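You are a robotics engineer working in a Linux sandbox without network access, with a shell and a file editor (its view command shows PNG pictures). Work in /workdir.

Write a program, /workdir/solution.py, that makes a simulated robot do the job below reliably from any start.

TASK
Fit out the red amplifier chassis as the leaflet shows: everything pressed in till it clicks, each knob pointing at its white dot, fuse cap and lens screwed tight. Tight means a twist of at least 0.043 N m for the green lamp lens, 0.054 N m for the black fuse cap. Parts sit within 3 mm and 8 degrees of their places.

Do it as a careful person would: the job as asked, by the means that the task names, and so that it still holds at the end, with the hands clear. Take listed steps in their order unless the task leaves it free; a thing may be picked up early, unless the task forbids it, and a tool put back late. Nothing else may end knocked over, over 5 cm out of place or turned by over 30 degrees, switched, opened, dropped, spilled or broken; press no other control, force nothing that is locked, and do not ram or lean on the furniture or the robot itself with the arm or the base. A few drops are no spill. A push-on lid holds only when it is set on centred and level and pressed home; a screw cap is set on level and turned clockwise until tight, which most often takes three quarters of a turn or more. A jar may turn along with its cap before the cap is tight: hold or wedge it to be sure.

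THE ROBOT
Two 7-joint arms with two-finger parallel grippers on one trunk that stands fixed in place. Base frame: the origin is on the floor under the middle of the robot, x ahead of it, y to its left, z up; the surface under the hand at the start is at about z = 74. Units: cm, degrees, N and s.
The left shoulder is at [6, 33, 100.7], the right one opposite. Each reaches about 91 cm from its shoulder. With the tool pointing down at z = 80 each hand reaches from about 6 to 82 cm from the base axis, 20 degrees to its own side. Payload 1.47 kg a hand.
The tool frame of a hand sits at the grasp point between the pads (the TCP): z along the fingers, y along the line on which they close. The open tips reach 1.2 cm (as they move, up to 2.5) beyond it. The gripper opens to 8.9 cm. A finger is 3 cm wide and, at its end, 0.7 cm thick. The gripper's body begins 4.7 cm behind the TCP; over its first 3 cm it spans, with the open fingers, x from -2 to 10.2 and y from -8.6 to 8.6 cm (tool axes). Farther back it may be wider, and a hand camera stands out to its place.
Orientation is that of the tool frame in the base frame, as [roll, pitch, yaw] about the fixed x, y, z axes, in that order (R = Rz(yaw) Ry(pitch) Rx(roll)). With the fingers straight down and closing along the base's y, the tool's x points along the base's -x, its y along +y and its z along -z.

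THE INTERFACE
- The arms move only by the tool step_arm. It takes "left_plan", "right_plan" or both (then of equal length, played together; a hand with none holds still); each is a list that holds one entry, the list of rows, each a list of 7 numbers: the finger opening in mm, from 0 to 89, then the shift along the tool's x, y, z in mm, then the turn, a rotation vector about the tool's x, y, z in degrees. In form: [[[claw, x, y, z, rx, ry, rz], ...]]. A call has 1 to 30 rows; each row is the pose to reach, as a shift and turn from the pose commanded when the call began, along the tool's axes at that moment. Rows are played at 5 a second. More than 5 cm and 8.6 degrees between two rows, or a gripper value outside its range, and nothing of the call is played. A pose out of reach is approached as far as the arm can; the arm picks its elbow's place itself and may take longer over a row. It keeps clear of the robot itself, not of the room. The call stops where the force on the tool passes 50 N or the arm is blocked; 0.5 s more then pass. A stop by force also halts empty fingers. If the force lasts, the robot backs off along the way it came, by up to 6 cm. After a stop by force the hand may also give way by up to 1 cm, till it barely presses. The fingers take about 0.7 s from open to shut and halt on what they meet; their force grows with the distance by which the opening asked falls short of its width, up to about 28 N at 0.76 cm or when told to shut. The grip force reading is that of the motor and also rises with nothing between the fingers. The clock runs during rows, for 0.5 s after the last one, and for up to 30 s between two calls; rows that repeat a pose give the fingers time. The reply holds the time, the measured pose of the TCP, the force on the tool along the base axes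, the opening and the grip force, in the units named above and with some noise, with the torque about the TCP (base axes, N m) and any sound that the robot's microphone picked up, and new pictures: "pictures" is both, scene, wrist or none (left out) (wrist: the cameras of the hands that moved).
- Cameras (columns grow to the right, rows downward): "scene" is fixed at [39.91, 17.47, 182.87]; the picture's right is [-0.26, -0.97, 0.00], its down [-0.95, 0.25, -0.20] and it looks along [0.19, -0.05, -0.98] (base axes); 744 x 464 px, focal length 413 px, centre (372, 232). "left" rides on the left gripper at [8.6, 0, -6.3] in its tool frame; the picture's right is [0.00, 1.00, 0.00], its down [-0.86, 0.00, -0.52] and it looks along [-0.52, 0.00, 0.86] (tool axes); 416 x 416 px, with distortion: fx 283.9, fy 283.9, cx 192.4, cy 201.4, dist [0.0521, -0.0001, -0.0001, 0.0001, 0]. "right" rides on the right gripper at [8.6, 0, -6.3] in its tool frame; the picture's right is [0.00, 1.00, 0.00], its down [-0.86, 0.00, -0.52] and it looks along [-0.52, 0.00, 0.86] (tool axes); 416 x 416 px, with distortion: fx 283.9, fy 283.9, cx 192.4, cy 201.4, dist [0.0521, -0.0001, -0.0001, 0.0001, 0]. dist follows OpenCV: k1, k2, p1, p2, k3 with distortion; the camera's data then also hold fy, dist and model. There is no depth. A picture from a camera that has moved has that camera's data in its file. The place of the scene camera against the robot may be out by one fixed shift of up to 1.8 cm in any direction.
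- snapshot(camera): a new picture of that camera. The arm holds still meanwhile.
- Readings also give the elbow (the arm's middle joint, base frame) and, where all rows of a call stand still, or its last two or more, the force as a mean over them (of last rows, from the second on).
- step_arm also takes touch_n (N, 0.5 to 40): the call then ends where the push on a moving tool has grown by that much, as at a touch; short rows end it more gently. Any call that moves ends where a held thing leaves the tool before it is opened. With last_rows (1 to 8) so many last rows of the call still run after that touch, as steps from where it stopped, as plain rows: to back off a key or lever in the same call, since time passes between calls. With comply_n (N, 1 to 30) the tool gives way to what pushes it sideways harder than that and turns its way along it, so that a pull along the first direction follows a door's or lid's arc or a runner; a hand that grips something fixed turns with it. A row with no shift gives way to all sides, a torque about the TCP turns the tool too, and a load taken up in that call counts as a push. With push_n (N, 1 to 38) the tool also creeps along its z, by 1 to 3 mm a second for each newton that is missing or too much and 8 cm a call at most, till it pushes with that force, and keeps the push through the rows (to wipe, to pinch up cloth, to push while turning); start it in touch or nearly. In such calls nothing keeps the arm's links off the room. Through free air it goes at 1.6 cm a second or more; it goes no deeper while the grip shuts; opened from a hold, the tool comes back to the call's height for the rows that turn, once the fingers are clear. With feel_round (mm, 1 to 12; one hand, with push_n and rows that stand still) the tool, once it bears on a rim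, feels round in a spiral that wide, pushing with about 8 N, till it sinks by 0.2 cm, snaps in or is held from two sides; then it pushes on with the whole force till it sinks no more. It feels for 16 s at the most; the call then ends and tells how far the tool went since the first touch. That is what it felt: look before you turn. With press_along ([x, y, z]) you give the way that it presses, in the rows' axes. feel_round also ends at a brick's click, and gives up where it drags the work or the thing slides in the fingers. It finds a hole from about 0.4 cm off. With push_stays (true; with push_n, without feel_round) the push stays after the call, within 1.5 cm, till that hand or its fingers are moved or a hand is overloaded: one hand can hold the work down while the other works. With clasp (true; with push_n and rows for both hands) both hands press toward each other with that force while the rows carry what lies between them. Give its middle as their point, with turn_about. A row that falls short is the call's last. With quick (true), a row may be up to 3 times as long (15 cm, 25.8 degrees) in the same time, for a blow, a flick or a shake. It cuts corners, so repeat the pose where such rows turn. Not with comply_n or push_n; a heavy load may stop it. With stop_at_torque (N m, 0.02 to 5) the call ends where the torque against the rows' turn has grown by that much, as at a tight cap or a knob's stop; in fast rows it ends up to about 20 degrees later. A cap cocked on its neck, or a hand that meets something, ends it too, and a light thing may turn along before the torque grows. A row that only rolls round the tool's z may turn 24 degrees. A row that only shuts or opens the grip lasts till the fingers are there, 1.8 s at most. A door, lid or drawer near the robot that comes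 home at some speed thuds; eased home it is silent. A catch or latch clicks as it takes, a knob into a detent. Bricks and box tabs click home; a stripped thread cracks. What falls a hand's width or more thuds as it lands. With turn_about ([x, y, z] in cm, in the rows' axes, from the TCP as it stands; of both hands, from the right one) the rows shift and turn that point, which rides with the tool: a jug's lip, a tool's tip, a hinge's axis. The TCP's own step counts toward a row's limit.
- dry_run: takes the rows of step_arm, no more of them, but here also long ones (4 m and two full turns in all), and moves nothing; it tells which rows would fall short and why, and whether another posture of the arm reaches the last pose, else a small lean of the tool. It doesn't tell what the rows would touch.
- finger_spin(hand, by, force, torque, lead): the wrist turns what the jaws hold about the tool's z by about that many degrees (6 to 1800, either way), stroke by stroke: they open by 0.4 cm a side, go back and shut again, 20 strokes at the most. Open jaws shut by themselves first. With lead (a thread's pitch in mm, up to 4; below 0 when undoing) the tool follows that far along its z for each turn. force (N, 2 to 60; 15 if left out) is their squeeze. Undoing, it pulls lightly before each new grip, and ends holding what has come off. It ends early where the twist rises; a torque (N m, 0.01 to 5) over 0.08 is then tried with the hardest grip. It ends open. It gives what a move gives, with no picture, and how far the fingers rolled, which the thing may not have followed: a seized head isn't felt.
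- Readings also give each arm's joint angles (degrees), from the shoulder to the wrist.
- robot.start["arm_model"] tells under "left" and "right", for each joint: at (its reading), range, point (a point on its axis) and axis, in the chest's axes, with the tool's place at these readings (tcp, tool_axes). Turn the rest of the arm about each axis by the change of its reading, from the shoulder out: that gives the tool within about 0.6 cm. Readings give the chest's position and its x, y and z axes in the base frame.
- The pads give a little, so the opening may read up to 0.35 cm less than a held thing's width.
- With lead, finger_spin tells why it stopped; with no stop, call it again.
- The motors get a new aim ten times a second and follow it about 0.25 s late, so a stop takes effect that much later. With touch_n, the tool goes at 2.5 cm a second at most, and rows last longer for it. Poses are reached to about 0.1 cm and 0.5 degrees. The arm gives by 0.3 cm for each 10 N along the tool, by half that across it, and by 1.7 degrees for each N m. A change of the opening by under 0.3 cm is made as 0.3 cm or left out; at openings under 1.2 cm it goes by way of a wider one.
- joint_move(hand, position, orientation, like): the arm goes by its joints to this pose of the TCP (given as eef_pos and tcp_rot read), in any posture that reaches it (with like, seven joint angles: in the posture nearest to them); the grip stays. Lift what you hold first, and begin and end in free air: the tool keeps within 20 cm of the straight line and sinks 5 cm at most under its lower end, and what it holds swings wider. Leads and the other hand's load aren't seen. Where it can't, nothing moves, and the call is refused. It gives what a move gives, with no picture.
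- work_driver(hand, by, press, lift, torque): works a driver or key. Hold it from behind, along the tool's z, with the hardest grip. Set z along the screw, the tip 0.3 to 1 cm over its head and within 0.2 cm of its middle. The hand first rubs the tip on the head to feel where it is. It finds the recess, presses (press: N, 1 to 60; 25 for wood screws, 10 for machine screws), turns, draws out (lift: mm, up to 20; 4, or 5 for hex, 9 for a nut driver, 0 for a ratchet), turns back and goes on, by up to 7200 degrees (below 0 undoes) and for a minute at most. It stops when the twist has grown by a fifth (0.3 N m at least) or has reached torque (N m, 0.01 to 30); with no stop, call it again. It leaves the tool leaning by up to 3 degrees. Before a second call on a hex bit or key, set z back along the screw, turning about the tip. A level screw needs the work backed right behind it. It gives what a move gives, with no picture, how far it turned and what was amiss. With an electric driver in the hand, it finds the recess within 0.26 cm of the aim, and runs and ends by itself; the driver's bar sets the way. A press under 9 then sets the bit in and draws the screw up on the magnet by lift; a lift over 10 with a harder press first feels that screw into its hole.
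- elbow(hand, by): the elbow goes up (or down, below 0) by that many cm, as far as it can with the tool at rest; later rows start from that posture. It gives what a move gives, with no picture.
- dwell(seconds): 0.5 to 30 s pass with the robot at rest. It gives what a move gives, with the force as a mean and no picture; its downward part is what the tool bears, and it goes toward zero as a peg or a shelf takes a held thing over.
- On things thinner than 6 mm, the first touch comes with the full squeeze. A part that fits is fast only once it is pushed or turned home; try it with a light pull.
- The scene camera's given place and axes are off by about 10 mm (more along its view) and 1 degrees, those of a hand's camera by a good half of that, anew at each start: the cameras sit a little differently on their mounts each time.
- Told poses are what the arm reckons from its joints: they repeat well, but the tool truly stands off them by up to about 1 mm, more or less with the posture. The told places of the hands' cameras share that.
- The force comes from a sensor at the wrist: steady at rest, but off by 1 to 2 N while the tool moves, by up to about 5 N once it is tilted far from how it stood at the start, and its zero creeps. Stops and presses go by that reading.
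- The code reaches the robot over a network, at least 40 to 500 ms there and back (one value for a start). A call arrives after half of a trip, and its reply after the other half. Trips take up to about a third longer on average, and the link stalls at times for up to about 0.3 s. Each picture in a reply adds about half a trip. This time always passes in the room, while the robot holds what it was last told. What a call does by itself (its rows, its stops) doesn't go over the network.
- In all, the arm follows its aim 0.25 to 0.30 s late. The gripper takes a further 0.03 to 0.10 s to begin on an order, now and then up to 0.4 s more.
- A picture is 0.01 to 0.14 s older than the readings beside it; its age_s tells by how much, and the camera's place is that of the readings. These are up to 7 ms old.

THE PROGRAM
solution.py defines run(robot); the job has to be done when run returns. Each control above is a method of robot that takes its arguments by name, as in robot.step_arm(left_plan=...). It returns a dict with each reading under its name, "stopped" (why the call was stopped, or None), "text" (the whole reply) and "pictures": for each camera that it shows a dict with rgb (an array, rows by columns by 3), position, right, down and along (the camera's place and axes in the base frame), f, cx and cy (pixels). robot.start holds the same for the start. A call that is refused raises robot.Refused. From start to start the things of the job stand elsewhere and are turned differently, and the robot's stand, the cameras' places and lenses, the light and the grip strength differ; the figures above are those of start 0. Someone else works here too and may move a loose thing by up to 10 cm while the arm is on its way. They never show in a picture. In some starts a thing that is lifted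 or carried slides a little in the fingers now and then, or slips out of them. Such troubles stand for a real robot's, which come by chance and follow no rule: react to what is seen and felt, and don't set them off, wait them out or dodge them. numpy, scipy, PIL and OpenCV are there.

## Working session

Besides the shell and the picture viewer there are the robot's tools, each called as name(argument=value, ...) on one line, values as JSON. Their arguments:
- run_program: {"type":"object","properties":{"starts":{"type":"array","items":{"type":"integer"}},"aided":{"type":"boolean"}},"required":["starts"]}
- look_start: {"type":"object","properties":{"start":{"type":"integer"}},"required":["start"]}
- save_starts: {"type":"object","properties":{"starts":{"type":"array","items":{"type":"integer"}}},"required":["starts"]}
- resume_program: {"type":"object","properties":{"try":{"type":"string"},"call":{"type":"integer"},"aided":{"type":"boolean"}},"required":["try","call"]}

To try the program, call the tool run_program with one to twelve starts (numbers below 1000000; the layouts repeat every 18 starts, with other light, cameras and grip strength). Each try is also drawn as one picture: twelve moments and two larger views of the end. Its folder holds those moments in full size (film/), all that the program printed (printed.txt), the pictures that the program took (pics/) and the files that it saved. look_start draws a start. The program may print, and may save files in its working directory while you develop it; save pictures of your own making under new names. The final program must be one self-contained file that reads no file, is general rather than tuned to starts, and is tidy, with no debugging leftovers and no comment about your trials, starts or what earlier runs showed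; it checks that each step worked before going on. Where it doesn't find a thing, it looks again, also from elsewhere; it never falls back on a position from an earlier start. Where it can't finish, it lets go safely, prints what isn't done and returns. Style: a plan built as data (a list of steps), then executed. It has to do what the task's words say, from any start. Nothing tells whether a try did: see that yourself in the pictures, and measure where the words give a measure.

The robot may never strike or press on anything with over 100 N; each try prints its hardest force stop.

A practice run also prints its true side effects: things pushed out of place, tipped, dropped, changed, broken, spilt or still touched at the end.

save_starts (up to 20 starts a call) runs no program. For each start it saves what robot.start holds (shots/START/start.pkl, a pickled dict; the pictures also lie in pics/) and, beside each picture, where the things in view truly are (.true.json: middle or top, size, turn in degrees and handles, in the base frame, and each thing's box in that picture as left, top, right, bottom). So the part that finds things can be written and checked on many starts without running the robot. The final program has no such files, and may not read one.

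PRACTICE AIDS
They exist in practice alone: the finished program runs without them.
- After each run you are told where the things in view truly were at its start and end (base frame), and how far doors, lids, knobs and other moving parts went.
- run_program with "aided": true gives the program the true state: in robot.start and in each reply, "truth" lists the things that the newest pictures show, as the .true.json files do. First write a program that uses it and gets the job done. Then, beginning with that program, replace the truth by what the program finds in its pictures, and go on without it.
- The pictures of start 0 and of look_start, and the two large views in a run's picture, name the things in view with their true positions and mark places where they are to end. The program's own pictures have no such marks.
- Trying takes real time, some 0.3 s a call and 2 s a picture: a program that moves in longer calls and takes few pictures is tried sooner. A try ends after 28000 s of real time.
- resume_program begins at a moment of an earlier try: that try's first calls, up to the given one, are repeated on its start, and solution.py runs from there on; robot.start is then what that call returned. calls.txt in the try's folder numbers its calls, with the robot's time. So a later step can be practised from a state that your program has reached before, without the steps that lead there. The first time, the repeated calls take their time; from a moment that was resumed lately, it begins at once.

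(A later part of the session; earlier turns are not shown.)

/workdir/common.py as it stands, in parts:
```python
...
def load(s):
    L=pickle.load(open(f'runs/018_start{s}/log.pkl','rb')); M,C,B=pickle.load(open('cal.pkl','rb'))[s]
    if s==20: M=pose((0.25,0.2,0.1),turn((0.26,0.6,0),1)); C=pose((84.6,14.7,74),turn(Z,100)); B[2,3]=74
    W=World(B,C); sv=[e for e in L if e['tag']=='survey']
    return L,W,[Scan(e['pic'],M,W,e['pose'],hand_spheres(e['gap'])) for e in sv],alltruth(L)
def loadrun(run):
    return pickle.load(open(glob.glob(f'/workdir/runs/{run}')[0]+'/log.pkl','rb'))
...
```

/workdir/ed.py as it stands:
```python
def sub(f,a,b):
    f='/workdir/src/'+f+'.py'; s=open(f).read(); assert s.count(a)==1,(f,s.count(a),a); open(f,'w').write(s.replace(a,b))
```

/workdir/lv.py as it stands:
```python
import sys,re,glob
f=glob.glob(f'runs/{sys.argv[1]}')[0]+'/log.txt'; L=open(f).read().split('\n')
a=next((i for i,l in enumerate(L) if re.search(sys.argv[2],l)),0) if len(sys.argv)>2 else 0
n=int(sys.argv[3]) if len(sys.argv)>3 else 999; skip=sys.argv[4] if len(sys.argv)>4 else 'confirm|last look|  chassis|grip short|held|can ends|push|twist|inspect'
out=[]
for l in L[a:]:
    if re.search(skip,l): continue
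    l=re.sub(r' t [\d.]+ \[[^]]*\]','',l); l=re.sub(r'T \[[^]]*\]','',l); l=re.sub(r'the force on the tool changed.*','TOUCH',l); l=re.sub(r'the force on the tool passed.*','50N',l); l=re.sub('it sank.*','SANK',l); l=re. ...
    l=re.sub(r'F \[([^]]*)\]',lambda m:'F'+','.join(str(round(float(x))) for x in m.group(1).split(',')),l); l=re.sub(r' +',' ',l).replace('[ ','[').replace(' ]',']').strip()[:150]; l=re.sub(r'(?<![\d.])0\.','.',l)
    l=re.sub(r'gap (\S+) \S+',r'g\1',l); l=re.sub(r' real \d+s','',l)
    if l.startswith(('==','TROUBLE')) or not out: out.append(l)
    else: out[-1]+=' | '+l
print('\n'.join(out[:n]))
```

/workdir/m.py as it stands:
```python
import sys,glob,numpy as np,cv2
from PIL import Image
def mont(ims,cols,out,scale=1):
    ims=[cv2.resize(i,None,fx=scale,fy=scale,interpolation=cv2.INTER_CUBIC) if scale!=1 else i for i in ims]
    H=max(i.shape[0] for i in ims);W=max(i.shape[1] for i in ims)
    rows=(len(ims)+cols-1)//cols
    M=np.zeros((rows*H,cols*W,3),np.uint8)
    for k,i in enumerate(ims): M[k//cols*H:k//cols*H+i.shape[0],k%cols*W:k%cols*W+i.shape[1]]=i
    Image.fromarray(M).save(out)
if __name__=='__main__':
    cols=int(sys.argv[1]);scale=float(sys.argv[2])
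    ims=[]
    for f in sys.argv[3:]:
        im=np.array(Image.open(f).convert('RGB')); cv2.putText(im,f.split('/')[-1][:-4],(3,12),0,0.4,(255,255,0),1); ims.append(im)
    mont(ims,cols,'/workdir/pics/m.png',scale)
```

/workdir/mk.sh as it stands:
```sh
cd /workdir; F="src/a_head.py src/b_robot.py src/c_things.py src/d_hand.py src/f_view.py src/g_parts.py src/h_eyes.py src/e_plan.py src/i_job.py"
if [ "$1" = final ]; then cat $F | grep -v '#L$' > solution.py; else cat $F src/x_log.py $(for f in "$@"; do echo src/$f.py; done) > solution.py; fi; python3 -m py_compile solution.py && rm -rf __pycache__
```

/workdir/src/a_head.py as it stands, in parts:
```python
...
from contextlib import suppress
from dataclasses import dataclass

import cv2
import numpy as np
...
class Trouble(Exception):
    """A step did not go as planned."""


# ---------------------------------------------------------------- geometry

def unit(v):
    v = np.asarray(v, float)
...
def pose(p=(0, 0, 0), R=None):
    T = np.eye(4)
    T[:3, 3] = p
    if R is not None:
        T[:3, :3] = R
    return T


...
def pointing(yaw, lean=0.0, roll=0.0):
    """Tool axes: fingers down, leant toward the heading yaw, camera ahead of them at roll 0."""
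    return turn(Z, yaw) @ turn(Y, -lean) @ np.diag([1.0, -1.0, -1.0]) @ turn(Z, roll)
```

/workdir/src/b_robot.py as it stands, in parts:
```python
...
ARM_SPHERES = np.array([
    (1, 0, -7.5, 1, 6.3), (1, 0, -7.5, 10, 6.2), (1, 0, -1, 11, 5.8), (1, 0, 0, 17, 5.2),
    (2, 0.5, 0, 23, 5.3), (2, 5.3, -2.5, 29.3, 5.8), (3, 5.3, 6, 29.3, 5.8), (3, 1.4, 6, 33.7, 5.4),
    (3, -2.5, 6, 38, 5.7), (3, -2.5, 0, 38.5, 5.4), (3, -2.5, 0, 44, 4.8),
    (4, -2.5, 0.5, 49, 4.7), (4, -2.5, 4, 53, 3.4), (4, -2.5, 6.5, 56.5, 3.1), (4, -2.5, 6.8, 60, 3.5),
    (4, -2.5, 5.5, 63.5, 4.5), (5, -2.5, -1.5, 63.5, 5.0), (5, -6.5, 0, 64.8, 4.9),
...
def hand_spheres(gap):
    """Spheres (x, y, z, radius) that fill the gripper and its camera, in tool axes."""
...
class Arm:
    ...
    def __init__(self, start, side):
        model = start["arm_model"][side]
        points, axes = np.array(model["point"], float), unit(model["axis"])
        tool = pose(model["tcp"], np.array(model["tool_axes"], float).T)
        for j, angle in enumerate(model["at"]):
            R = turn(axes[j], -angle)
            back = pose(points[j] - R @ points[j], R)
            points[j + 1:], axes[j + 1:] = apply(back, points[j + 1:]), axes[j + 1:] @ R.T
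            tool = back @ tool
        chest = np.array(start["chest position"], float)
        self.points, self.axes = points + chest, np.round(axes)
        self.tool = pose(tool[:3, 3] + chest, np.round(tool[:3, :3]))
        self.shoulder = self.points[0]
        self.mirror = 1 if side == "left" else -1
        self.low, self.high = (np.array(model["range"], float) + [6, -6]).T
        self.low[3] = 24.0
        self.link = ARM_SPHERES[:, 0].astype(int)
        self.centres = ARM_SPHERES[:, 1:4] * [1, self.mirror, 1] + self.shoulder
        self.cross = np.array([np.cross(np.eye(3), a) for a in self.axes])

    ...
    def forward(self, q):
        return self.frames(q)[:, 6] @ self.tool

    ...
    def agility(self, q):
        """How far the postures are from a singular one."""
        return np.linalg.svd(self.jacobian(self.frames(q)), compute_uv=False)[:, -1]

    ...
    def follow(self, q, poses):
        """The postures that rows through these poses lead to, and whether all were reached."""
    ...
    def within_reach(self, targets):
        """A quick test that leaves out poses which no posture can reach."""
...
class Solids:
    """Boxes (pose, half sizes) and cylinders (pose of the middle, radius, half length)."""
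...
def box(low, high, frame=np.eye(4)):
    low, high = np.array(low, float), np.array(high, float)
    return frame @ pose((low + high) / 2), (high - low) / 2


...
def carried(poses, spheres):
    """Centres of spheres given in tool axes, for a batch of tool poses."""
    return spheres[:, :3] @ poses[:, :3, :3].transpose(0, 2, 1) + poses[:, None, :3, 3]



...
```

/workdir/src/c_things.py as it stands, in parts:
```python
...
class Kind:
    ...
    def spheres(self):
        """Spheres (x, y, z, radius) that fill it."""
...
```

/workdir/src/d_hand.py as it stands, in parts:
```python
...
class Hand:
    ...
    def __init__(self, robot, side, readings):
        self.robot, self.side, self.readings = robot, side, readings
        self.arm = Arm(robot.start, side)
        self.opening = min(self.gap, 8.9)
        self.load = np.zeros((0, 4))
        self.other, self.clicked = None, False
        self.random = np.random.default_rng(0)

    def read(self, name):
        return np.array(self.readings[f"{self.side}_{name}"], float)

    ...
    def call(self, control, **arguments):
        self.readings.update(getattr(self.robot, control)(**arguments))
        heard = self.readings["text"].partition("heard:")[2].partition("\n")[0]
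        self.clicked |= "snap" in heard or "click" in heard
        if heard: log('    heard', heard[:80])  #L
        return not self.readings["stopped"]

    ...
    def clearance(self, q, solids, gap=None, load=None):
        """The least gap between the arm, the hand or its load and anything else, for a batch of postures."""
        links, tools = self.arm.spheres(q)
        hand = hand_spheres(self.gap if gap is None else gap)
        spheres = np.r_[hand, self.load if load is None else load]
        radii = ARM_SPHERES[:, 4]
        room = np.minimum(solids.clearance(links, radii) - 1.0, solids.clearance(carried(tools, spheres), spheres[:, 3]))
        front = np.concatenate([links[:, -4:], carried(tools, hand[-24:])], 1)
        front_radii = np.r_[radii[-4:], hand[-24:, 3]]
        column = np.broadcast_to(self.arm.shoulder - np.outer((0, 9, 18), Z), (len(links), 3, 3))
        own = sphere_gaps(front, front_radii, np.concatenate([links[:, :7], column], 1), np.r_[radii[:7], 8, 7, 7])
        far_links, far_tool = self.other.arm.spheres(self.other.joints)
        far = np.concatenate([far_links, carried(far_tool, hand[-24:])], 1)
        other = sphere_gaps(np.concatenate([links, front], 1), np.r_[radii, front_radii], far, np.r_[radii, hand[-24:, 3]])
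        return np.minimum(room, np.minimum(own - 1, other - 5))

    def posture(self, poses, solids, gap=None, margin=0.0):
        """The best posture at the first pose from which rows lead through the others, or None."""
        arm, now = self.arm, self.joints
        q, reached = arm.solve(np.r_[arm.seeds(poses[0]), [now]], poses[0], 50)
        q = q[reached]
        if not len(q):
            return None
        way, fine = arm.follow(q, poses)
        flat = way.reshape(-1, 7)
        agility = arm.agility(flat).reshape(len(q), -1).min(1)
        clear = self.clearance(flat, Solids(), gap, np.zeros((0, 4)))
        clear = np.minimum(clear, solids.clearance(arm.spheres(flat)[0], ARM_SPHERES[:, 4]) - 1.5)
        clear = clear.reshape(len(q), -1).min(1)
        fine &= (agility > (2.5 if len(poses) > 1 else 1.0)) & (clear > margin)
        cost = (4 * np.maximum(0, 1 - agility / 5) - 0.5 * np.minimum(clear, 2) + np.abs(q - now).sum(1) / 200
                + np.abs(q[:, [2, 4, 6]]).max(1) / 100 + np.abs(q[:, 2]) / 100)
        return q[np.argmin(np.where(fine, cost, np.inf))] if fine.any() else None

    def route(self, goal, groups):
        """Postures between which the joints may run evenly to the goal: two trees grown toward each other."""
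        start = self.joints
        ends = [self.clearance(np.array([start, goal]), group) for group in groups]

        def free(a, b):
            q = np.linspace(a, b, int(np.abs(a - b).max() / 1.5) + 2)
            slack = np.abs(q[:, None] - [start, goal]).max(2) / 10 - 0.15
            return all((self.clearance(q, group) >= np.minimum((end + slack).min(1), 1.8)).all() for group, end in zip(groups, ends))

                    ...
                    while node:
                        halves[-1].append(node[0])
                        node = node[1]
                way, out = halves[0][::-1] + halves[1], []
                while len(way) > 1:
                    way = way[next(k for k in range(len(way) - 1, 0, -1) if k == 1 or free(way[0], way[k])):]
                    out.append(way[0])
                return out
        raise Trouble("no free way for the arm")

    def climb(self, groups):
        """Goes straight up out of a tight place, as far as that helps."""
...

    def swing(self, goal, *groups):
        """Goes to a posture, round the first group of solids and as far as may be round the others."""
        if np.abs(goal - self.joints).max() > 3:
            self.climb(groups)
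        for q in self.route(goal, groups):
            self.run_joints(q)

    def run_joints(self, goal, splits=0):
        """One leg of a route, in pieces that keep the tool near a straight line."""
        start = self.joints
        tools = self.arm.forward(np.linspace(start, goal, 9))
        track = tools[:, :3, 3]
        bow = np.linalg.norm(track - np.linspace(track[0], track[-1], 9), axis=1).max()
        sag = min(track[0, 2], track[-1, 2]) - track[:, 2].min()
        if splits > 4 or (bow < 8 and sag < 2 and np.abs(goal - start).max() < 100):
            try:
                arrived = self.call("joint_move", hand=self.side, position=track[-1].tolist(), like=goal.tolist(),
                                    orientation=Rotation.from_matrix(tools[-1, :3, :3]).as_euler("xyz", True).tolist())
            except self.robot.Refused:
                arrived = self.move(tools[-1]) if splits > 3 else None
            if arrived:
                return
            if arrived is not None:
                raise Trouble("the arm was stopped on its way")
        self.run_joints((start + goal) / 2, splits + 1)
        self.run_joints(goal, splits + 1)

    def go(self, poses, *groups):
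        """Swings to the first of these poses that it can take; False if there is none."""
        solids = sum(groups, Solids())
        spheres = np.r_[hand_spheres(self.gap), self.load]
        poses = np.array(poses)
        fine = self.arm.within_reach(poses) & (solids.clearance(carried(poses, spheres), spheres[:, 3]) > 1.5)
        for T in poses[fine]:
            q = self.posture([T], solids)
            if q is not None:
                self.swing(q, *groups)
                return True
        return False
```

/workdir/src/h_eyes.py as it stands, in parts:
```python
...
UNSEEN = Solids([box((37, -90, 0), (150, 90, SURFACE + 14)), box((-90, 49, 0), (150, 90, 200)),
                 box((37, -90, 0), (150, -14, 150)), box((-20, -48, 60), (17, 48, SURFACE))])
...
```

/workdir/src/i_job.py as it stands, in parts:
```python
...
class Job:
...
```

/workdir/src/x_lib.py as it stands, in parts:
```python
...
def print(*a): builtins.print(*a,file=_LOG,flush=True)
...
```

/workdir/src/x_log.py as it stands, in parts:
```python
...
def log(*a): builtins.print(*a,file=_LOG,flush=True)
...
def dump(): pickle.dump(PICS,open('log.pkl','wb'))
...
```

```bash
cd /workdir; cat > src/e10.py <<'E'


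def run(robot):
    job = Job(robot); hand = job.hand
    job.spare.go([pose((22, -30, 108), pointing(20))], UNSEEN)
    rng = np.random.default_rng(1); n = 0
    S = Solids([box((-90, -90, 0), (150, 90, 86)), box((-90, 49, 0), (150, 90, 200))])
    while n < 70:
        q = hand.joints + rng.uniform(-25, 25, 7)
        q[3] = rng.uniform(135, 175)
        q = np.clip(q, hand.arm.low, hand.arm.high)
        way = np.linspace(hand.joints, q, 12)
        if hand.clearance(way, S).min() < -1 or S.clearance(hand.arm.spheres(way)[0], ARM_SPHERES[:, 4]).min() < 3 or abs(q[0] + 25) > 35 or abs(q[1] + 45) > 30 or hand.arm.agility(q)[0] < 1: continue
        n += 1
        T = hand.arm.forward(q)[0]
        try:
            hand.call("joint_move", hand="left", position=T[:3, 3].tolist(), like=q.tolist(), orientation=Rotation.from_matrix(T[:3, :3]).as_euler("xyz", True).tolist())
            log('ok ', q.round(0), hand.clearance(q, Solids()), np.abs(hand.joints - q).max().round(1), hand.readings['stopped'] or '')
        except robot.Refused as e:
            log('REF', q.round(0), hand.clearance(q, Solids()), str(e)[:200])
E
sh mk.sh e10
```

```text
(no output)
```

run_program(starts=[14], aided=true)

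```text
start 14: the program ran to its end; ended at 132 s after 74 calls; force stops 0; side effects: wallx- is still touched; picture: runs/027_start14/film.png
truly, at the start (base frame, cm): red amplifier chassis middle [71.9, 16.7, 79.5], turned -89.0 degrees; white cartridge fuse middle [52.5, -8.0, 75.6], turned -90.0 degrees; small preamp valve middle [41.7, 26.2, 75.0], turned 58.0 degrees; silver shielding can middle [55.8, 40.6, 75.3], turned -81.0 degrees; small preamp valve middle [40.8, 33.2, 75.0], turned -149.0 degrees; silver shielding can middle [48.7, 36.0, 75.3], turned -111.0 degrees; small preamp valve middle [41.4, 44.6, 75.0], turned 116.0 degrees; silver shielding can middle [42.1, 38.9, 75.3], turned 146.0 degrees; black-based output valve middle [52.5, 17.0, 78.8], turned -90.0 degrees; black-based output valve middle [52.5, 10.4, 78.8], turned -90.0 degrees; tan-based rectifier valve middle [52.5, 3.8, 79.7], turned -90.0 degrees; blue filter capacitor middle [65.6, -14.6, 75.7], turned -155.0 degrees; cream pointer knob middle [43.8, 20.7, 75.0], turned -59.0 degrees; cream pointer knob middle [43.8, 15.0, 75.0], turned -98.0 degrees; cream pointer knob middle [44.7, 10.9, 75.0], turned -83.0 degrees; cream pointer knob middle [45.4, 4.9, 75.0], turned 175.0 degrees
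truly, at the end (base frame, cm): red amplifier chassis middle [71.9, 16.7, 79.5], turned -89.0 degrees; small preamp valve middle [41.7, 26.2, 75.0], turned 58.0 degrees; silver shielding can middle [55.8, 40.6, 75.3], turned -81.0 degrees; small preamp valve middle [40.8, 33.2, 75.0], turned -149.0 degrees; silver shielding can middle [48.7, 36.0, 75.3], turned -111.0 degrees; small preamp valve middle [41.4, 44.6, 75.0], turned 116.0 degrees; silver shielding can middle [42.1, 38.9, 75.3], turned 146.0 degrees; black-based output valve middle [52.5, 17.0, 78.8], turned -90.0 degrees; black-based output valve middle [52.5, 10.4, 78.8], turned -90.0 degrees; tan-based rectifier valve middle [52.5, 3.8, 79.7], turned -90.0 degrees; blue filter capacitor middle [65.6, -14.6, 75.7], turned -155.0 degrees; cream pointer knob middle [43.8, 20.7, 75.0], turned -59.0 degrees; cream pointer knob middle [43.8, 15.0, 75.0], turned -98.0 degrees; cream pointer knob middle [44.7, 10.9, 75.0], turned -83.0 degrees; cream pointer knob middle [45.4, 4.9, 75.0], turned 175.0 degrees; cream pointer knob middle [45.4, -7.9, 75.0], turned -7.0 degrees
```

```bash
cd /workdir; sed 's/  */ /g; s/\. / /g' runs/027_start14/log.txt | cut -c1-200 | awk '{print}' | head -72
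```

```text
ok [-40 -20 53 140 6 111 163.] [2.65] 0.9 
ok [-31 -32 65 142 23 89 169.] [3.] 0.5 
ok [-16 -40 68 138 47 76 157.] [3.] 0.8 
ok [-23 -27 45 144 41 76 138.] [3.] 0.5 
ok [-20 -33 59 147 59 88 144.] [3.] 1.9 
ok [ -4 -44 36 159 60 100 146.] [0.03] 0.2 
ok [-22 -33 25 156 37 84 130.] [3.] 0.3 
ok [-10 -26 30 150 34 93 113.] [3.] 0.2 
ok [-34 -47 16 136 32 113 104.] [3.] 0.8 
ok [-17 -69 -5 150 45 104 86.] [3.] 0.2 
ok [-21 -65 18 157 62 82 80.] [3.] 0.5 
REF [-20 -64 17 172 47 96 69.] [1.68] it found no way there; nothing moved
ok [-19 -75 2 136 55 88 80.] [3.] 1.4 
ok [ 4 -52 9 157 65 73 72.] [3.] 0.6 
ok [ 0 -59 32 143 70 49 51.] [3.] 1.9 
ok [ -7 -57 20 152 70 30 41.] [3.] 0.9 
ok [ -8 -42 27 151 88 15 22.] [3.] 1.2 
ok [-25 -39 29 172 98 17 18.] [3.] 1.4 
ok [ -6 -52 12 149 81 29 8.] [3.] 1.0 
ok [-16 -41 34 146 92 39 23.] [3.] 0.5 
ok [-11 -26 54 153 112 19 17.] [3.] 1.4 
ok [ 10 -30 41 142 103 33 -8.] [3.] 1.1 
ok [-10 -39 28 148 95 11 -15.] [3.] 1.1 
ok [ 2 -47 37 154 114 22 -19.] [3.] 0.4 
ok [ 1 -28 19 155 116 18 -14.] [3.] 0.8 
ok [ 0 -43 16 144 110 19 7.] [3.] 0.8 
ok [ 7 -19 28 151 129 8 32.] [3.] 1.0 
ok [ 7 -35 44 150 140 -7 24.] [3.] 2.5 
ok [ -7 -58 59 138 124 -24 19.] [3.] 31.9 
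ok [ 5 -32 39 170 97 -46 37.] [3.] 0.5 
ok [ 2 -43 31 164 120 -67 28.] [3.] 0.4 
ok [ 0 -34 49 141 130 -54 8.] [3.] 1.9 
ok [ -1 -53 50 165 133 -76 15.] [1.02] 2.1 
REF [-21 -30 39 148 155 -89 -12.] [1.14] it found no way there; nothing moved
ok [-23 -42 43 144 116 -59 18.] [3.] 1.1 
REF [-12 -60 51 165 91 -60 30.] [3.] it found no way there; nothing moved
ok [-11 -22 55 147 111 -84 3.] [3.] 0.6 
ok [-17 -46 52 140 98 -89 -6.] [3.] 0.3 
ok [-19 -37 44 166 117 -89 -29.] [3.] 20.9 
ok [-53 -62 62 162 114 -73 -35.] [2.84] 1.1 
REF [-36 -39 85 162 127 -67 -31.] [-0.02] it found no way there; nothing moved
ok [-58 -42 53 137 113 -82 -20.] [3.] 8.2 
ok [-50 -61 43 148 120 -71 -39.] [3.] 2.3 
REF [-60 -74 67 145 121 -89 -33.] [3.] it found no way there; nothing moved
ok [-45 -37 53 144 117 -73 -29.] [3.] 5.4 
ok [-40 -42 65 137 107 -75 -44.] [3.] 10.4 stopped (left hand): the held thing left the tool; the commanded pose is now the measured one
ok [-43 -36 83 147 113 -50 -59.] [3.] 2.1 
ok [-30 -51 76 138 104 -64 -39.] [3.] 1.0 
ok [-12 -59 62 153 102 -42 -26.] [3.] 2.1 
ok [-11 -70 86 149 123 -32 -6.] [3.] 2.8 
ok [ 8 -50 90 144 130 -18 -14.] [3.] 5.6 
ok [ -9 -51 87 159 133 -23 6.] [0.86] 0.3 
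ok [-24 -37 85 158 141 -41 19.] [0.33] 2.3 
ok [-22 -39 94 140 140 -20 6.] [3.] 2.9 
REF [-25 -54 72 165 116 -14 12.] [2.23] it found no way there; nothing moved
ok [ -8 -53 71 154 128 -35 -6.] [3.] 2.3 
REF [ -5 -75 93 157 129 -27 11.] [2.05] it found no way there; nothing moved
ok [ 1 -35 78 136 144 -57 -3.] [3.] 1.9 
ok [ 0 -23 97 148 141 -79 2.] [1.21] 0.8 
ok [-23 -42 87 153 138 -88 -8.] [0.25] 195.2 
ok [ 7 -57 65 156 -61 101 142.] [3.] 0.6 
ok [ -1 -46 45 158 -70 80 136.] [3.] 0.6 
ok [-22 -48 48 147 -93 93 148.] [3.] 0.6 
REF [-24 -36 65 170 -79 89 169.] [-0.56] it found no way there; nothing moved
ok [ -30 -55 47 164 -110 95 155.] [3.] 1.1 
ok [ -6 -55 44 161 -109 114 133.] [3.] 0.5 
ok [-23 -68 62 160 -98 92 133.] [3.] 0.9 
ok [ -42 -54 48 145 -110 105 121.] [3.] 0.5 
ok [ -46 -38 43 161 -129 123 112.] [3.] 1.0 
ok [ -33 -29 40 171 -107 141 115.] [1.82] 1.4 
```

```bash
cd /workdir; python3 - <<'E'
from ed import sub
sub('b_robot','''        self.low[3] = 24.0
''','''        self.low[3], self.high[3], self.low[5] = 24.0, 155.0, -78.0
''')
sub('d_hand','''        self.other, self.clicked = None, False
''','''        self.other, self.clicked = None, False
        self.shunned = []                   # postures that the robot would not take
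''')
sub('d_hand','''        return np.minimum(room, np.minimum(own - 1, other - 5))
''','''        shunned = [np.abs(np.atleast_2d(q) - posture).max(1) / 4 - 3 for posture in self.shunned]
        return np.minimum.reduce([room, own - 1.5, other - 5, *shunned])
''')
sub('d_hand','''        """Postures between which the joints may run evenly to the goal: two trees grown toward each other."""''',
'''        """Postures between which the joints may run evenly to the goal, or None: two trees grown toward each other."""''')
sub('d_hand','''        raise Trouble("no free way for the arm")
''','''        return None
''')
s=open('src/d_hand.py').read()
a=s.index('    def swing(')
s=s[:a]+'''    def swing(self, goal, *groups):
        """Goes to a posture, round the first group of solids and as far as may be round the others."""
        if np.abs(goal - self.joints).max() > 3:
            self.climb(groups)
        for _ in range(4):
            way = self.route(goal, groups)
            if way and all(map(self.run_joints, way)):
                return
            if not way or np.array_equal(self.shunned[-1], goal):
                break
        log('    no way', self.joints, goal.round(0), way is None)  #L
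        self.shunned.append(goal)
        raise NoWay("the arm finds no way")

    def run_joints(self, goal, splits=0):
        """One leg of a route, in pieces that keep the tool near a straight line; False where the arm does not follow."""
        start = self.joints
        tools = self.arm.forward(np.linspace(start, goal, 9))
        track = tools[:, :3, 3]
        bow = np.linalg.norm(track - np.linspace(track[0], track[-1], 9), axis=1).max()
        sag = min(track[0, 2], track[-1, 2]) - track[:, 2].min()
        if splits < 5 and (bow > 8 or sag > 2 or np.abs(goal - start).max() > 100):
            return self.run_joints((start + goal) / 2, splits + 1) and self.run_joints(goal, splits + 1)
        try:
            if not self.call("joint_move", hand=self.side, position=track[-1].tolist(), like=goal.tolist(),
                             orientation=Rotation.from_matrix(tools[-1, :3, :3]).as_euler("xyz", True).tolist()):
                raise Trouble("the arm was stopped on its way")
            if np.abs(self.joints - goal).max() < 15:
                return True
            log('    strayed', goal.round(0), self.joints)  #L
        except self.robot.Refused:
            log('    refused', start, goal.round(0), splits)  #L
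            if splits < 2:
                return self.run_joints((start + goal) / 2, 2) and self.run_joints(goal, 2)
        self.shunned.append(goal)
        return False

    def go(self, poses, *groups):
        """Swings to the first of these poses that it can take; False if there is none."""
        solids = sum(groups, Solids())
        spheres = np.r_[hand_spheres(self.gap), self.load]
        poses = np.array(poses)
        fine = self.arm.within_reach(poses) & (solids.clearance(carried(poses, spheres), spheres[:, 3]) > 1.5)
        postures = (self.posture([T], solids) for T in poses[fine])
        for q in islice((q for q in postures if q is not None), 5):
            with suppress(NoWay):
                self.swing(q, *groups)
                return True
        return False
'''
open('src/d_hand.py','w').write(s)
sub('a_head','''from dataclasses import dataclass
''','''from dataclasses import dataclass
from itertools import islice
''')
sub('a_head','''    """A step did not go as planned."""
''','''    """A step did not go as planned."""


class NoWay(Trouble):
    """The arm cannot be brought into a posture."""
''')
E
python3 lv.py 026_start2 "" 14 | cut -c1-330; grep -n "^ *#" runs/026_start2/log.txt | head -3; cat draw.py | head -30
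```

```text
overview .79 .72 | mount [-.48 .15 .09] [.21 -.32 .26] chassis [84.88 14.8 74.04] 99.75 err [.28 .1] -.3 | bench [62.66 -7.96 74.04] .08 | found 18 weakest [('output valve', .97, '#24 err [.13 .09 -.04]'), ('preamp valve', .72, '#24 err [-.08 -.43 .04]')] | needs [-.15 -.15 -.15 -.15 2.6 -.15 -.15 .6 -.15 -.15 2.6 5.6 2.6 14.6 1
== output valve [67.11 12.17 75.56] l 72wt-8 -> bench [58.35 -14.35 75.68] | touch [.02 -.05 .] F0,0,1 g2.88 TOUCH
== preamp valve [63.85 39.96 75.04] l 45 -> rack [62.61 28.34 74.89] | touch [.04 .03 .48] F0,1,0 g2.04 TOUCH
== preamp valve [62.55 28.34 77.74] s 0 -> rack [62.6 33.54 74.89] | touch [.04 .02 -.01] F0,0,0 g2.04 TOUCH
== preamp valve [62.64 33.6 77.74] s 0 -> rack [62.61 28.34 74.89] | touch [.02 .01 .01] F0,0,0 g2.04 TOUCH
== preamp valve [62.65 28.42 77.74] s 0 -> rack [62.6 33.54 74.89] | touch [.03 -.03 .01] F0,0,0 g2.04 TOUCH
== preamp valve [62.64 33.54 77.74] s 0 -> rack [62.61 28.34 74.89] | touch [.03 .05 -.01] F0,0,0 g2.04 TOUCH
== preamp valve [62.63 28.42 77.74] s 0 -> rack [62.6 33.54 74.89] | touch [.03 -. -.01] F0,0,0 g2.04 TOUCH
== preamp valve [62.64 33.6 77.74] s 0 -> rack [62.61 28.34 74.89] | touch [.04 .01 -.02] F0,0,0 g2.04 TOUCH
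== preamp valve [62.65 28.42 77.74] s 0 -> rack [62.6 33.54 74.89] | touch [.04 .03 -.01] F0,0,0 g2.04 TOUCH
== preamp valve [62.6 33.62 77.74] s 0 -> rack [62.61 28.34 74.89] | touch [.05 -.04 -.02] F0,0,0 g2.04 TOUCH
TROUBLE no good grasp is to be had | then F0,0,0 g3.12 | #68 | found 18 weakest [('filter capacitor', .99, '#83 err [.19 -.01 .09]'), ('preamp valve', .75, '#83 err [-.04 -.35 .04]')] | needs [-.15 -.15 -.15 -.15 2.6 -.15 -.15 .6 -.15 -.15 2.6 5.6 2.6 14.6 11.6 8.6 5.6 3.6]
== preamp valve [62.65 28.32 77.74] s 0 -> rack [62.6 33.54 74.89] | touch [.06 -.01 -.02] F0,0,0 g2.04 TOUCH
== preamp valve [62.66 33.58 77.74] s 0 -> rack [62.61 28.34 74.89] | touch [-.03 .01 -.05] F0,0,0 g2.04 TOUCH
85:      #68
162:      #127
239:      #186
from mock2 import *
def draw(W,S=4.2,tag=''):
    im=np.full((int(50*S),int(76*S),3),255,np.uint8); Bi=inverse(W.bench)
    px=lambda p:tuple(int(round(v*16)) for v in ((59-apply(Bi,p)[1])*S,(36-apply(Bi,p)[0])*S))
    def poly(F,pts,c,fill=False):
        P=np.array([[px(apply(F,(*p,0)[:3])) for p in pts]],np.int32)
        cv2.fillPoly(im,P,c,cv2.LINE_AA,4) if fill else cv2.polylines(im,P,True,c,1,cv2.LINE_AA,4)
    rect=lambda a,b:[(a[0],a[1]),(b[0],a[1]),(b[0],b[1]),(a[0],b[1])]
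    poly(W.bench,rect(*BENCH),(150,150,150)); poly(W.bench,rect(*RACK),(200,140,60)); poly(W.chassis,rect((-22,-10),(22,10)),(220,0,0)); poly(W.chassis,rect((-20,-7),(19,-5.6)),(220,0,0))
    col={CAPACITOR:(0,60,255),RECTIFIER:(230,120,0),OUTPUT:(60,60,60),PREAMP:(170,0,200),CAN:(0,170,190),FUSE:(255,0,0),LENS:(0,190,0),CAP:(0,0,0),KNOB:(190,170,90)}
    for p in W.parts:
        k=p.kind
        if k is KNOB: poly(p.frame,BLADE,col[k],True)
        elif p.stands: cv2.circle(im,px(p.frame[:3,3]),int(k.width/2*S*16),col[k],-1,cv2.LINE_AA,4)
        else:
            o=[(0,r,z) for z,r in k.outline]+[(0,-r,z) for z,r in k.outline[::-1]]; poly(p.frame,o,col[k],True); cv2.circle(im,px(p.frame[:3,3]),30,(255,255,0),-1,cv2.LINE_AA,4)
    cv2.putText(im,tag,(130,14),0,0.5,(0,0,0)); return im
if __name__=='__main__':
    ims=[draw(setup(s)[1],tag=f'L{s}') for s in [int(a) for a in sys.argv[1:]] or sorted(WORLDS)]
    ims+=[ims[0]*0]*(-len(ims)%3); save(np.vstack([np.hstack(ims[i:i+3]) for i in range(0,len(ims),3)]))
```

```bash
cd /workdir; cat > addw.py <<'E'
from common import *
W=pickle.load(open('worlds.pkl','rb'))
for a in sys.argv[1:]:
    run,key=a.split(':')[:2]; L=loadrun(run)
    e=L[int(a.split(':')[2])] if a.count(':')>1 else next(e for e in L if e['world'] and len(e['world'][2])>=17)
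    W[int(key)]=e['world']; print(key,len(e['world'][2]))
    if not os.path.exists(f'shots/{key}'): os.symlink(str(int(key)%100 if os.path.exists(f'shots/{int(key)%100}') else 0),f'shots/{key}')
pickle.dump(W,open('worlds.pkl','wb'))
E
sed -i '1s/^/import os\n/' addw.py; ls shots | tr '\n' ' '; python3 addw.py 026_start2:102:70 025_start4:4 025_start10:10 026_start11:11 026_start12:12 026_start13:13 026_start14:14 026_start15:15 026_start17:17; python3 draw.py 102 2 16; cat pv.py
```

```text
0 1 10 11 12 13 14 15 16 17 2 3 4 5 6 7 8 9 102 18
4 18
10 18
11 18
12 18
13 18
14 18
15 18
17 18
import sys,pickle,glob
from m import *
# pv.py cols scale run:idx,idx run:idx ...
ims=[]
for a in sys.argv[3:]:
    r,idx=a.split(':'); L=pickle.load(open(glob.glob(f'runs/{r}')[0]+'/log.pkl','rb'))
    for i in eval(f'[{idx}]'):
        im=cv2.imdecode(L[i]['png'],1); cv2.putText(im,f"{r[-8:]} {i}",(3,18),0,0.7,(255,255,0),2); ims.append(im)
mont(ims,int(sys.argv[1]),'/workdir/pics/m.png',float(sys.argv[2]))
```

View /workdir/pics/m.png

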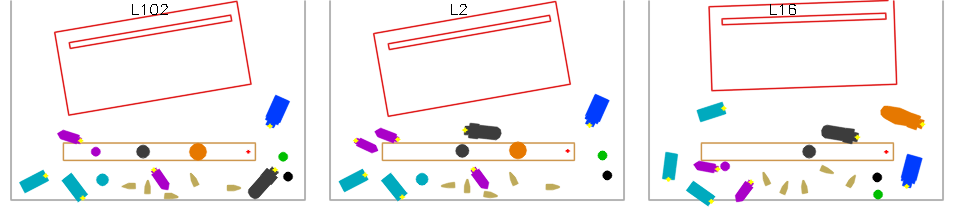

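```bash
cd /workdir; cat src/g_parts.py; cat common.py
```

```text
# ---------------------------------------------------------------- finding the parts

class Scan(View):
    """A view with its colours taken against the bench top, its edges, and what the hand hides."""

    def __init__(self, picture, mount, world, tool, spheres, on_chassis=False):
        super().__init__(picture, mount)
        rows, columns = self.red.shape
        pixels = lattice(np.arange(rows), np.arange(columns))[:, ::-1]
        ground = self.trace(pixels, world.bench[2, 3])
        self.rays = (ground - self.camera[:3, 3]).reshape(rows, columns, 3).astype(np.float32)
        hand = np.zeros((rows, columns), np.uint8)
        centres = apply(tool, spheres[:, :3])
        for at, depth, radius in zip(self.project(centres), apply(inverse(self.camera), centres)[:, 2], spheres[:, 3]):
            if depth > 4:
                cv2.circle(hand, tuple(int(a) for a in at), int((radius + 0.35) * self.focal / depth), 1, -1)
        self.free = hand == 0
        self.free[:3] = self.free[-3:] = self.free[:, :3] = self.free[:, -3:] = False
        built = [(T, half + 0.25) for T, half in world.bare_chassis().boxes]
        built += [box((-w, -w, 0), (w, w, p.kind.length), p.frame) for p in world.parts if p.fitted for w in [p.kind.width / 2]]
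        self.open = self.free if on_chassis else self.free & ~self.covers(Solids(built))
        x, y, _ = apply(inverse(world.bench), ground).T.reshape(3, rows, columns)
        bare = self.open & (x > BENCH[0][0]) & (x < 36) & (y > BENCH[0][1]) & (y < BENCH[1][1])
        self.tone = self.logs - self.backdrop(bare & ~self.covers(Solids([box(*RACK, world.bench)])))
        fine, broad = (np.array([cv2.Sobel(blur(self.logs, sigma), -1, 1 - n, n, scale=0.125) for n in (0, 1)]) for sigma in (0.9, 3.5))
        steep, gentle = (np.sqrt((gradient ** 2).sum(0).mean(2)) + 1e-6 for gradient in (fine, broad))
        strength = np.maximum(steep - gentle, 0)
        dx, dy = fine * (strength / steep)[..., None]
        crest = cv2.dilate(strength, np.ones((3, 3), np.uint8))
        edges = np.dstack([(dx * dx - dy * dy).mean(2), (2 * dx * dy).mean(2)]) / (crest ** 2 + 0.011 ** 2)[..., None]
        slopes = np.dstack([dx.mean(2), dy.mean(2)]) / (crest + 0.008)[..., None]
        red, green, blue = np.moveaxis(blur(self.tone, 0.7), 2, 0)
        light, plain = (red + green + blue) / 3, ramp(np.abs(red - blue), 0.35, 0.2)
        paints = {"blue": ramp(blue - red, 0.45, 0.7), "orange": ramp(red - green, 0.35, 0.5) * ramp(green - blue, 0.2, 0.4),
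                  "green": ramp(green - red, 0.2, 0.5) * ramp(green - blue, 0.1, 0.3),
                  "black": ramp(light, -0.25, -0.6) * plain, "dark": ramp(light, -0.08, -0.3) * plain,
                  "smoke": ramp(light, -0.08, -0.25) * ramp(light, -1.0, -0.7) * plain,
                  "bright": ramp(light, 0.0, 0.2) * plain, "dull": 1 - ramp(light, 0.0, 0.15) * plain,
                  "clear": np.maximum(ramp(light, -0.45, -0.2), 1 - plain),
                  "metal": ramp(cv2.dilate(light, np.ones((9, 9), np.uint8)), 0.0, 0.25) * plain,
                  "pale": ramp(light, -0.5, -0.2) * plain, "line": ramp(blur(light, 2) - light, -0.02, 0.06),
                  "pins": ramp(blur(strength, 1.5), 0.008, 0.03) * plain}
        self.sharp = {name: packed(image) for name, image in paints.items()} | {"edge": edges, "slope": slopes}
        self.open = packed(self.open)
        del self.rays
        self.soft = {name: blur(image, 1.5) for name, image in self.sharp.items()}

    def marked(self, name, frames, rows, rough=False):
        """The values of a map at these marks of each frame, and how far each is in sight."""
        pixels = self.project(carried(frames, rows))
        values = sample((self.soft if rough else self.sharp)[name], pixels)
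        if values.ndim == 3:
            u, v = np.moveaxis(unit(self.project(carried(frames, rows[:, :3] + 0.05 * rows[:, 6:])) - pixels + 1e-6), 2, 0)
            a, b = (v * v - u * u, -2 * u * v) if name == "edge" else (2 * u, 2 * v)
            values = a * values[..., 0] + b * values[..., 1]
        return values, sample(self.open, pixels)

    def covers(self, solids):
        """The pixels whose line of sight meets one of the solids."""
        hit = np.zeros(self.red.shape, bool)
        for T, half in solids.boxes + [(T, np.array([r, r, h])) for T, r, h in solids.cylinders]:
            eye = apply(inverse(T), self.camera[:3, 3])
            slopes = 1 / (np.moveaxis(self.rays @ T[:3, :3].astype(np.float32), 2, 0) + 1e-9)
            ends = [[float(s * h - e) * slope for h, e, slope in zip(half, eye, slopes)] for s in (-1, 1)]
            hit |= np.maximum(np.minimum(*ends).max(0), 0) < np.maximum(*ends).min(0)
        return hit

    def backdrop(self, bare):
        """The colour that the empty bench top would have at each pixel."""
        logs, bare = self.logs[::4, ::4], bare[::4, ::4] & (np.ptp(self.logs[::4, ::4], axis=2) < 0.12)
        guess = np.full_like(logs, np.median(logs[bare]) if bare.sum() > 50 else 5.0)
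        for sigma, below, above in ((20, 0.5, 0.3), (10, 0.25, 0.15), (6, 0.15, 0.1), (4, 0.12, 0.08)):
            step = (logs - guess).mean(2)
            weights = (bare & (step > -below) & (step < above)).astype(np.float32)[..., None]
            guess = (blur(logs * weights, sigma) + 0.03 * guess) / (blur(weights, sigma)[..., None] + 0.03)
        return cv2.resize(guess, self.red.shape[::-1])


# What the round parts look like. Bands: paint, then height and radius of either end. Faces: paint, height, radius, way.
BANDS = {
    CAPACITOR: (("pins", 0, 0.9, 1.1, 0.9), ("black", 1.1, 1.55, 1.9, 1.55), ("blue", 1.9, 1.72, 7.3, 1.72)),
    RECTIFIER: (("pins", 0, 0.9, 1.1, 0.9), ("orange", 1.1, 1.65, 3.3, 1.65), ("smoke", 4.2, 0.75, 8.6, 0.75),
                ("dark", 9.6, 1.1, 10.3, 0.5)),
    OUTPUT: (("pins", 0, 0.9, 1.1, 0.9), ("black", 1.1, 1.6, 3.2, 1.6), ("smoke", 4.05, 0.72, 6.85, 0.72),
             ("dark", 7.55, 1.4, 8.45, 0.7)),
    PREAMP: (("pins", 0, 0.65, 0.8, 0.65), ("glass", 1.1, 1.07, 4.6, 1.07), ("smoke", 1.6, 0.48, 4.0, 0.48),
             ("dark", 4.75, 1.0, 5.5, 0.3)),
    CAN: (("metal", 0, 1.35, 6.2, 1.35),),
    FUSE: (("bright", 0, 0.32, 3.2, 0.32),),
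    LENS: (("glass", 0, 1.0, 0.7, 1.0),),
    CAP: (("black", 0, 1.02, 2.4, 0.98),),
}
FACES = {
    CAPACITOR: (("pale", 7.3, 1.4, 1), ("glass", 7.3, 1.72, 1)), RECTIFIER: (("dark", 9.6, 1.1, 1),), OUTPUT: (("dark", 7.55, 1.4, 1),),
    PREAMP: (("dark", 4.75, 1.0, 1),), CAN: (("pale", 6.2, 1.35, 1), ("dark", 6.2, 0.55, 1), ("glass", 0, 1.3, -1)),
    FUSE: (("bright", 3.2, 0.32, 1),), LENS: (("green", 0.9, 0.8, 1), ("glass", 0.7, 1.0, 1)), CAP: (("dark", 2.4, 0.95, 1),),
}
KEY_PAINT = {CAPACITOR: "blue", RECTIFIER: "smoke", OUTPUT: "smoke", PREAMP: "smoke", CAP: "black", CAN: "metal"}
BLADE = np.array([(-0.6, -1.27), (0.6, -1.27), (0.57, 0.25), (0.1, 1.8), (-0.1, 1.8), (-0.57, 0.25)])


def marks(kind):
    """Sample points of a part whose x faces the camera: by paint, rows of point, outward normal and tangent."""
    out = {"edge": np.zeros((0, 9))}

    def add(paint, points, normal, tangents=(0, 0, 0)):
        rows = np.concatenate(np.broadcast_arrays(np.array(points, float), normal, tangents), 1)
        out[paint] = np.r_[out.get(paint, np.zeros((0, 9))), rows].astype(np.float32)

    if kind is KNOB:
        corners = np.c_[BLADE, np.full(len(BLADE), kind.length)]
        for a, b in zip(corners, np.roll(corners, -1, 0)):
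            count = int(np.linalg.norm(b - a) / 0.3) + 1
            add("edge", a + np.outer(np.arange(0.5, count) / count, b - a), Z, unit(b - a))
        add("bright", np.r_[lattice((-0.35, 0, 0.35), (-1, -0.6, -0.2), [2]), lattice((-0.3, 0.3), (0.2, 0.7), [2])], Z)
        add("line", lattice([0], (0.2, 0.5, 0.8, 1.1), [2]), Z)
        add("dull", np.r_[lattice((-0.4, 0.4), [-1.9], [2]), lattice((-1.2, 1.2), (-1.2, 1.2), [2]), [(0, 2.4, 2)]], Z)
        return out
    front = np.array([level(a) for a in (-50, -17, 17, 50)])
    for paint, low, first, high, last in BANDS[kind]:
        count = int((high - low) / 0.7) + 2
        for share in np.arange(0.5, count) / count:
            z, radius = low + share * (high - low), first + share * (last - first)
            if paint != "glass":
                add(paint, front * radius * 0.85 + z * Z, X)
            if paint != "pins":
                add("edge", np.array([-Y, Y]) * radius + z * Z, X, unit([(0, s * (last - first), high - low) for s in (-1, 1)]))
            if paint in ("smoke", "black"):
                add("slope", np.array([-Y, Y]) * radius + z * Z, X, [-Y, Y])
        for z, radius in {"glass": (), "pins": (), "dark": ((low, first),)}.get(paint, ((low, first), (high, last))):
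            add("edge", front * radius + z * Z, X, np.cross(Z, front))
    around = "dull" if kind in (CAN, FUSE) else "clear"
    add(around, lattice([0], np.array([-1, 1]) * (kind.width / 2 + 0.4), np.linspace(0.3, kind.length - 0.3, 4)), X)
    add(around, lattice([0], [0], (-1.1, -0.7, kind.length + 0.7, kind.length + 1.1)), X)
    for paint, z, radius, way in FACES[kind]:
        if paint != "glass":
            add(paint, ring(0.7 * radius, 12, z), way * Z)
        add("edge", ring(radius, 12, z), way * Z, np.cross(Z, ring(1, 12)))
    return out


MARKS = {kind: marks(kind) for kind in KINDS}


def likeness(kind, frames, scans, rough=False):
    """How well each frame of a part of this kind matches the scans, from 0 to 1."""
    sums, best_shown = np.zeros((2, len(MARKS[kind]), len(frames))), np.zeros(len(frames))
    for scan in scans:
        shown = sample(scan.open, scan.project(carried(frames, kind.spheres))).mean(1)
        best_shown = np.maximum(best_shown, shown)
        some = np.flatnonzero(shown > 0.4)
        if not len(some):
            continue
        F = frames[some].astype(np.float32)
        eye = unit(scan.camera[:3, 3] - F[:, :3, 3] - F[:, :3, 2] * kind.length / 2)
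        if kind is not KNOB:
            F[:, :3, 1] = unit(np.cross(F[:, :3, 2], eye) + 1e-6 * F[:, :3, 1])
            F[:, :3, 0] = np.cross(F[:, :3, 1], F[:, :3, 2])
        facing = (eye[:, None] @ F[:, :3, :3])[:, 0].astype(np.float32)
        for n, (paint, rows) in enumerate(MARKS[kind].items()):
            values, weights = scan.marked(paint, F, rows, rough)
            weights = weights * np.clip(facing @ rows[:, 3:6].T, 0, 1) * shown[some, None] ** 3
            weights *= rows[:, 2] >= np.where(F[:, 2:3, 2] > 0.8, kind.pins, -9)
            sums[:, n, some] += (weights * values).sum(1), weights.sum(1)
    edge, seen = sums[:, 0]
    paint, shown = sums[:, 1:]
    weights = shown / (shown + 3) + 1e-6
    colour = np.exp((weights * np.log(0.05 + 0.95 * np.clip(paint / (shown + 1e-3), 0, 1))).sum(0) / weights.sum(0))
    return np.sqrt(np.maximum(edge / (seen + 3), 0) * colour * best_shown)


def candidates(kind, places, yaws):
    """Frames in which a loose part may rest with its middle over these places; with no yaws, those of a round one upright."""
    rests = [pose(R=turn(Z, yaw)) if kind is KNOB else lying(kind, np.zeros(3), yaw) for yaw in yaws if kind is not LENS]
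    rests += [np.eye(4)] if kind not in (KNOB, FUSE) and not len(yaws) else []
    frames = np.tile(np.reshape(rests, (-1, 4, 4)), (len(places), 1, 1, 1))
    frames[..., :3, 3] += places[:, None]
    return frames.reshape(-1, 4, 4)


def polish(kind, frame, scans):
    """The best frame near this one, and its likeness."""
    spin = 0 if kind is not KNOB and frame[2, 2] > 0.8 else 20 / max(kind.length, 4)
    return settle(lambda f: likeness(kind, f, scans), frame, 0.16, spin, 4, (0, 0, kind.length / 2))


def has_room(kind, frames, solids, overlap=0.35):
    """Whether a part in each of these frames keeps out of the solids."""
    return solids.clearance(carried(frames, kind.spheres), kind.spheres[:, 3]) > -overlap


def search(kind, world, scans, places, count):
    """The best matches for a loose part of this kind over these places and in the rack: (likeness, part)."""
    lifted = places + (kind.rest or (kind.length,))[0] * Z
    seen = np.array([sample(scan.open, scan.project(lifted)) for scan in scans])
    keyed = np.array([sample(scan.soft[KEY_PAINT.get(kind, "bright")], scan.project(lifted)) for scan in scans])
    keyed = (keyed * seen).sum(0) > 0.4 * seen.sum(0) + 0.1
    frames = np.r_[candidates(kind, places[keyed], np.arange(0, 360, 10)), candidates(kind, places, ())]
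    fixed = Solids([box(*RACK, world.bench)] + world.bare_chassis().boxes[:1])
    frames = frames[has_room(kind, frames, fixed, 0.5)]
    scores = np.concatenate([likeness(kind, chunk, scans, True) for chunk in np.array_split(frames, len(frames) // 4000 + 1)])
    middles, found = carried(frames, kind.length / 2 * Z[None])[:, 0], []
    while len(found) < count and len(frames) and scores.max() > 0.15:
        best = np.argmax(scores)
        frame, score = polish(kind, frames[best], scans)
        found.append((score * has_room(kind, frame[None], fixed)[0], Part(kind, frame)))
        alike = (frames[:, :3, 1:3] * frames[best, :3, 1:3]).sum(1)[:, 0 if kind is KNOB else 1] > 0.85
        scores[alike & (np.linalg.norm(middles - middles[best], axis=1) < 1.2)] = 0
    for hole in world.holes(kind):
        frame, score = polish(kind, hole, scans)
        found.append((score, Part(kind, frame)))
    return sorted(found, key=lambda match: -match[0])


# The likeness that a part mostly reaches where it really is: lying, and standing.
USUAL = {CAPACITOR: (0.62, 0.53), RECTIFIER: (0.5, 0.39), OUTPUT: (0.55, 0.39), PREAMP: (0.55, 0.42), CAN: (0.6, 0.61),
         FUSE: (0.68, 0.58), LENS: (0.58, 0.58), CAP: (0.68, 0.66), KNOB: (0.75, 0.75)}
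# The least likeness of a part that sits in its place on the chassis.
SEATED = {CAPACITOR: 0.25, RECTIFIER: 0.2, OUTPUT: 0.17, PREAMP: 0.2, CAN: 0.4, FUSE: 0.42, LENS: 0.4, CAP: 0.45, KNOB: 0.45}


def find_parts(world, scans):
    """The loose parts that explain the scans best, no more of a kind than are still to be fitted."""
    places = apply(world.bench, lattice(np.arange(BENCH[0][0], 36, 0.5), np.arange(BENCH[0][1], BENCH[1][1], 0.5), [0]))
    due = {kind: kind.count - sum(p.fitted and p.kind is kind for p in world.parts) for kind in KINDS}
    matches = [(score / USUAL[kind][int(part.stands)], part) for kind in KINDS if due[kind]
               for score, part in search(kind, world, scans, places, 3 * due[kind] + 5)]
    parts = []
    for belief, part in sorted(matches, key=lambda match: -match[0]):
        taken = sum((other.solids() for other in parts), Solids())
        if belief > 0.7 and due[part.kind] and has_room(part.kind, part.frame[None], taken, min(0.6, part.kind.width / 2))[0]:
            part.belief = belief  #L
            due[part.kind] -= 1
            parts.append(part)
    log('   found', len(parts), 'weakest', [(p.kind.name, round(float(p.belief), 2), off(p)) for p in parts[-2:]])  #L
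    return parts


def rim(centre, radius, count=16):
    """Edge marks round a level circle."""
    return np.c_[ring(radius, count) + centre, np.zeros((count, 3)), np.cross(Z, ring(1, count))]


def border(low, high, spacing=1.5):
    """Edge marks round the top of a box."""
    (a, b, _), (c, d, z) = low, high
    sides = [(lattice((a, c), np.arange(b + 0.5, d, spacing), [z]), Y), (lattice(np.arange(a + 0.5, c, 0.5), (b, d), [z]), X)]
    return np.concatenate([np.c_[points, 0 * points, 0 * points + way] for points, way in sides])


RACK_EDGES = np.concatenate([border(*RACK)] + [rim((0, y, RACK_TOP), kind.outline[0][1] + 0.11, 12)
                                               for kind in KINDS if kind is not FUSE for y in kind.holes])


def fit_edges(edges, frame, scans, reach):
    """The frame nearby where these edge marks lie best on the scans' edges."""
    def score(frames, rough):
        return sum(np.prod(scan.marked("edge", frames, edges, rough), 0).sum(1) for scan in scans)

    middle = edges[:, :3].mean(0)
    frame = settle(lambda f: score(f, True), frame, reach / 3, reach / 2, 2, middle)[0]
    return settle(lambda f: score(f, False), frame, 0.06, 0.15, 3, middle)[0]


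def closed_end(scan, centre, outward):
    """Above zero where a can's end at this place shows the small hole of its top, below zero where it is open."""
    frames = along(centre, outward) @ [pose(d) for d in lattice((-0.1, 0, 0.1), (-0.15, 0, 0.15), np.linspace(-0.6, 0.6, 13))]
    hole, lid, bore, wall = (scan.read(scan.tone.mean(2), frames, ring(radius, 16)) for radius in (0.4, 0.7, 1.0, 1.3))
    return np.quantile(lid - hole, 0.45, 1).max() - np.quantile(wall - bore, 0.45, 1).max() + 0.05
import os,sys,pickle,json,time,glob
for f in ('a_head','b_robot','c_things','f_view','g_parts'):
    if os.path.exists(f'/workdir/src/{f}.py'): exec(compile(open(f'/workdir/src/{f}.py').read(),f'/workdir/src/{f}.py','exec'))
from m import mont
log=lambda *a:None; off=lambda p:0
from PIL import Image
np.set_printoptions(precision=2,suppress=True,linewidth=170)
STARTS=(18,19,20,21,23,24,25,26,27,34)
def save(im,n='m'): Image.fromarray(np.clip(im,0,255).astype(np.uint8)).save(f'/workdir/pics/{n}.png')
NAMES={'capacitor':CAPACITOR,'rectifier':RECTIFIER,'output':OUTPUT,'preamp':PREAMP,'shielding':CAN,'cartridge':FUSE,'lens':LENS,'fuse cap':CAP,'knob':KNOB}
def kindof(x): return next((v for n,v in NAMES.items() if n in x['name']),None)
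def alltruth(L):
    out=[]
    for e in L[::-1]:
        for x in e['truth'] or []:
            if kindof(x) and not any(o['name']==x['name'] and np.linalg.norm(np.subtract(o['centre'],x['centre']))<1 for o in out): out.append(x)
    return out
def load(s):
    L=pickle.load(open(f'runs/018_start{s}/log.pkl','rb')); M,C,B=pickle.load(open('cal.pkl','rb'))[s]
    if s==20: M=pose((0.25,0.2,0.1),turn((0.26,0.6,0),1)); C=pose((84.6,14.7,74),turn(Z,100)); B[2,3]=74
    W=World(B,C); sv=[e for e in L if e['tag']=='survey']
    return L,W,[Scan(e['pic'],M,W,e['pose'],hand_spheres(e['gap'])) for e in sv],alltruth(L)
def loadrun(run):
    return pickle.load(open(glob.glob(f'/workdir/runs/{run}')[0]+'/log.pkl','rb'))
def scanof(e,on=False):
    W=World(*e['world'][:2]); W.parts=[Part(KINDS[k],f,ft) for k,f,ft in e['world'][2]]
    return Scan(dict(e['pic'],rgb=cv2.imdecode(e['png'],1)),e['mount'],W,e['pose'],np.r_[hand_spheres(e['gap']),e['load']],on),W
```

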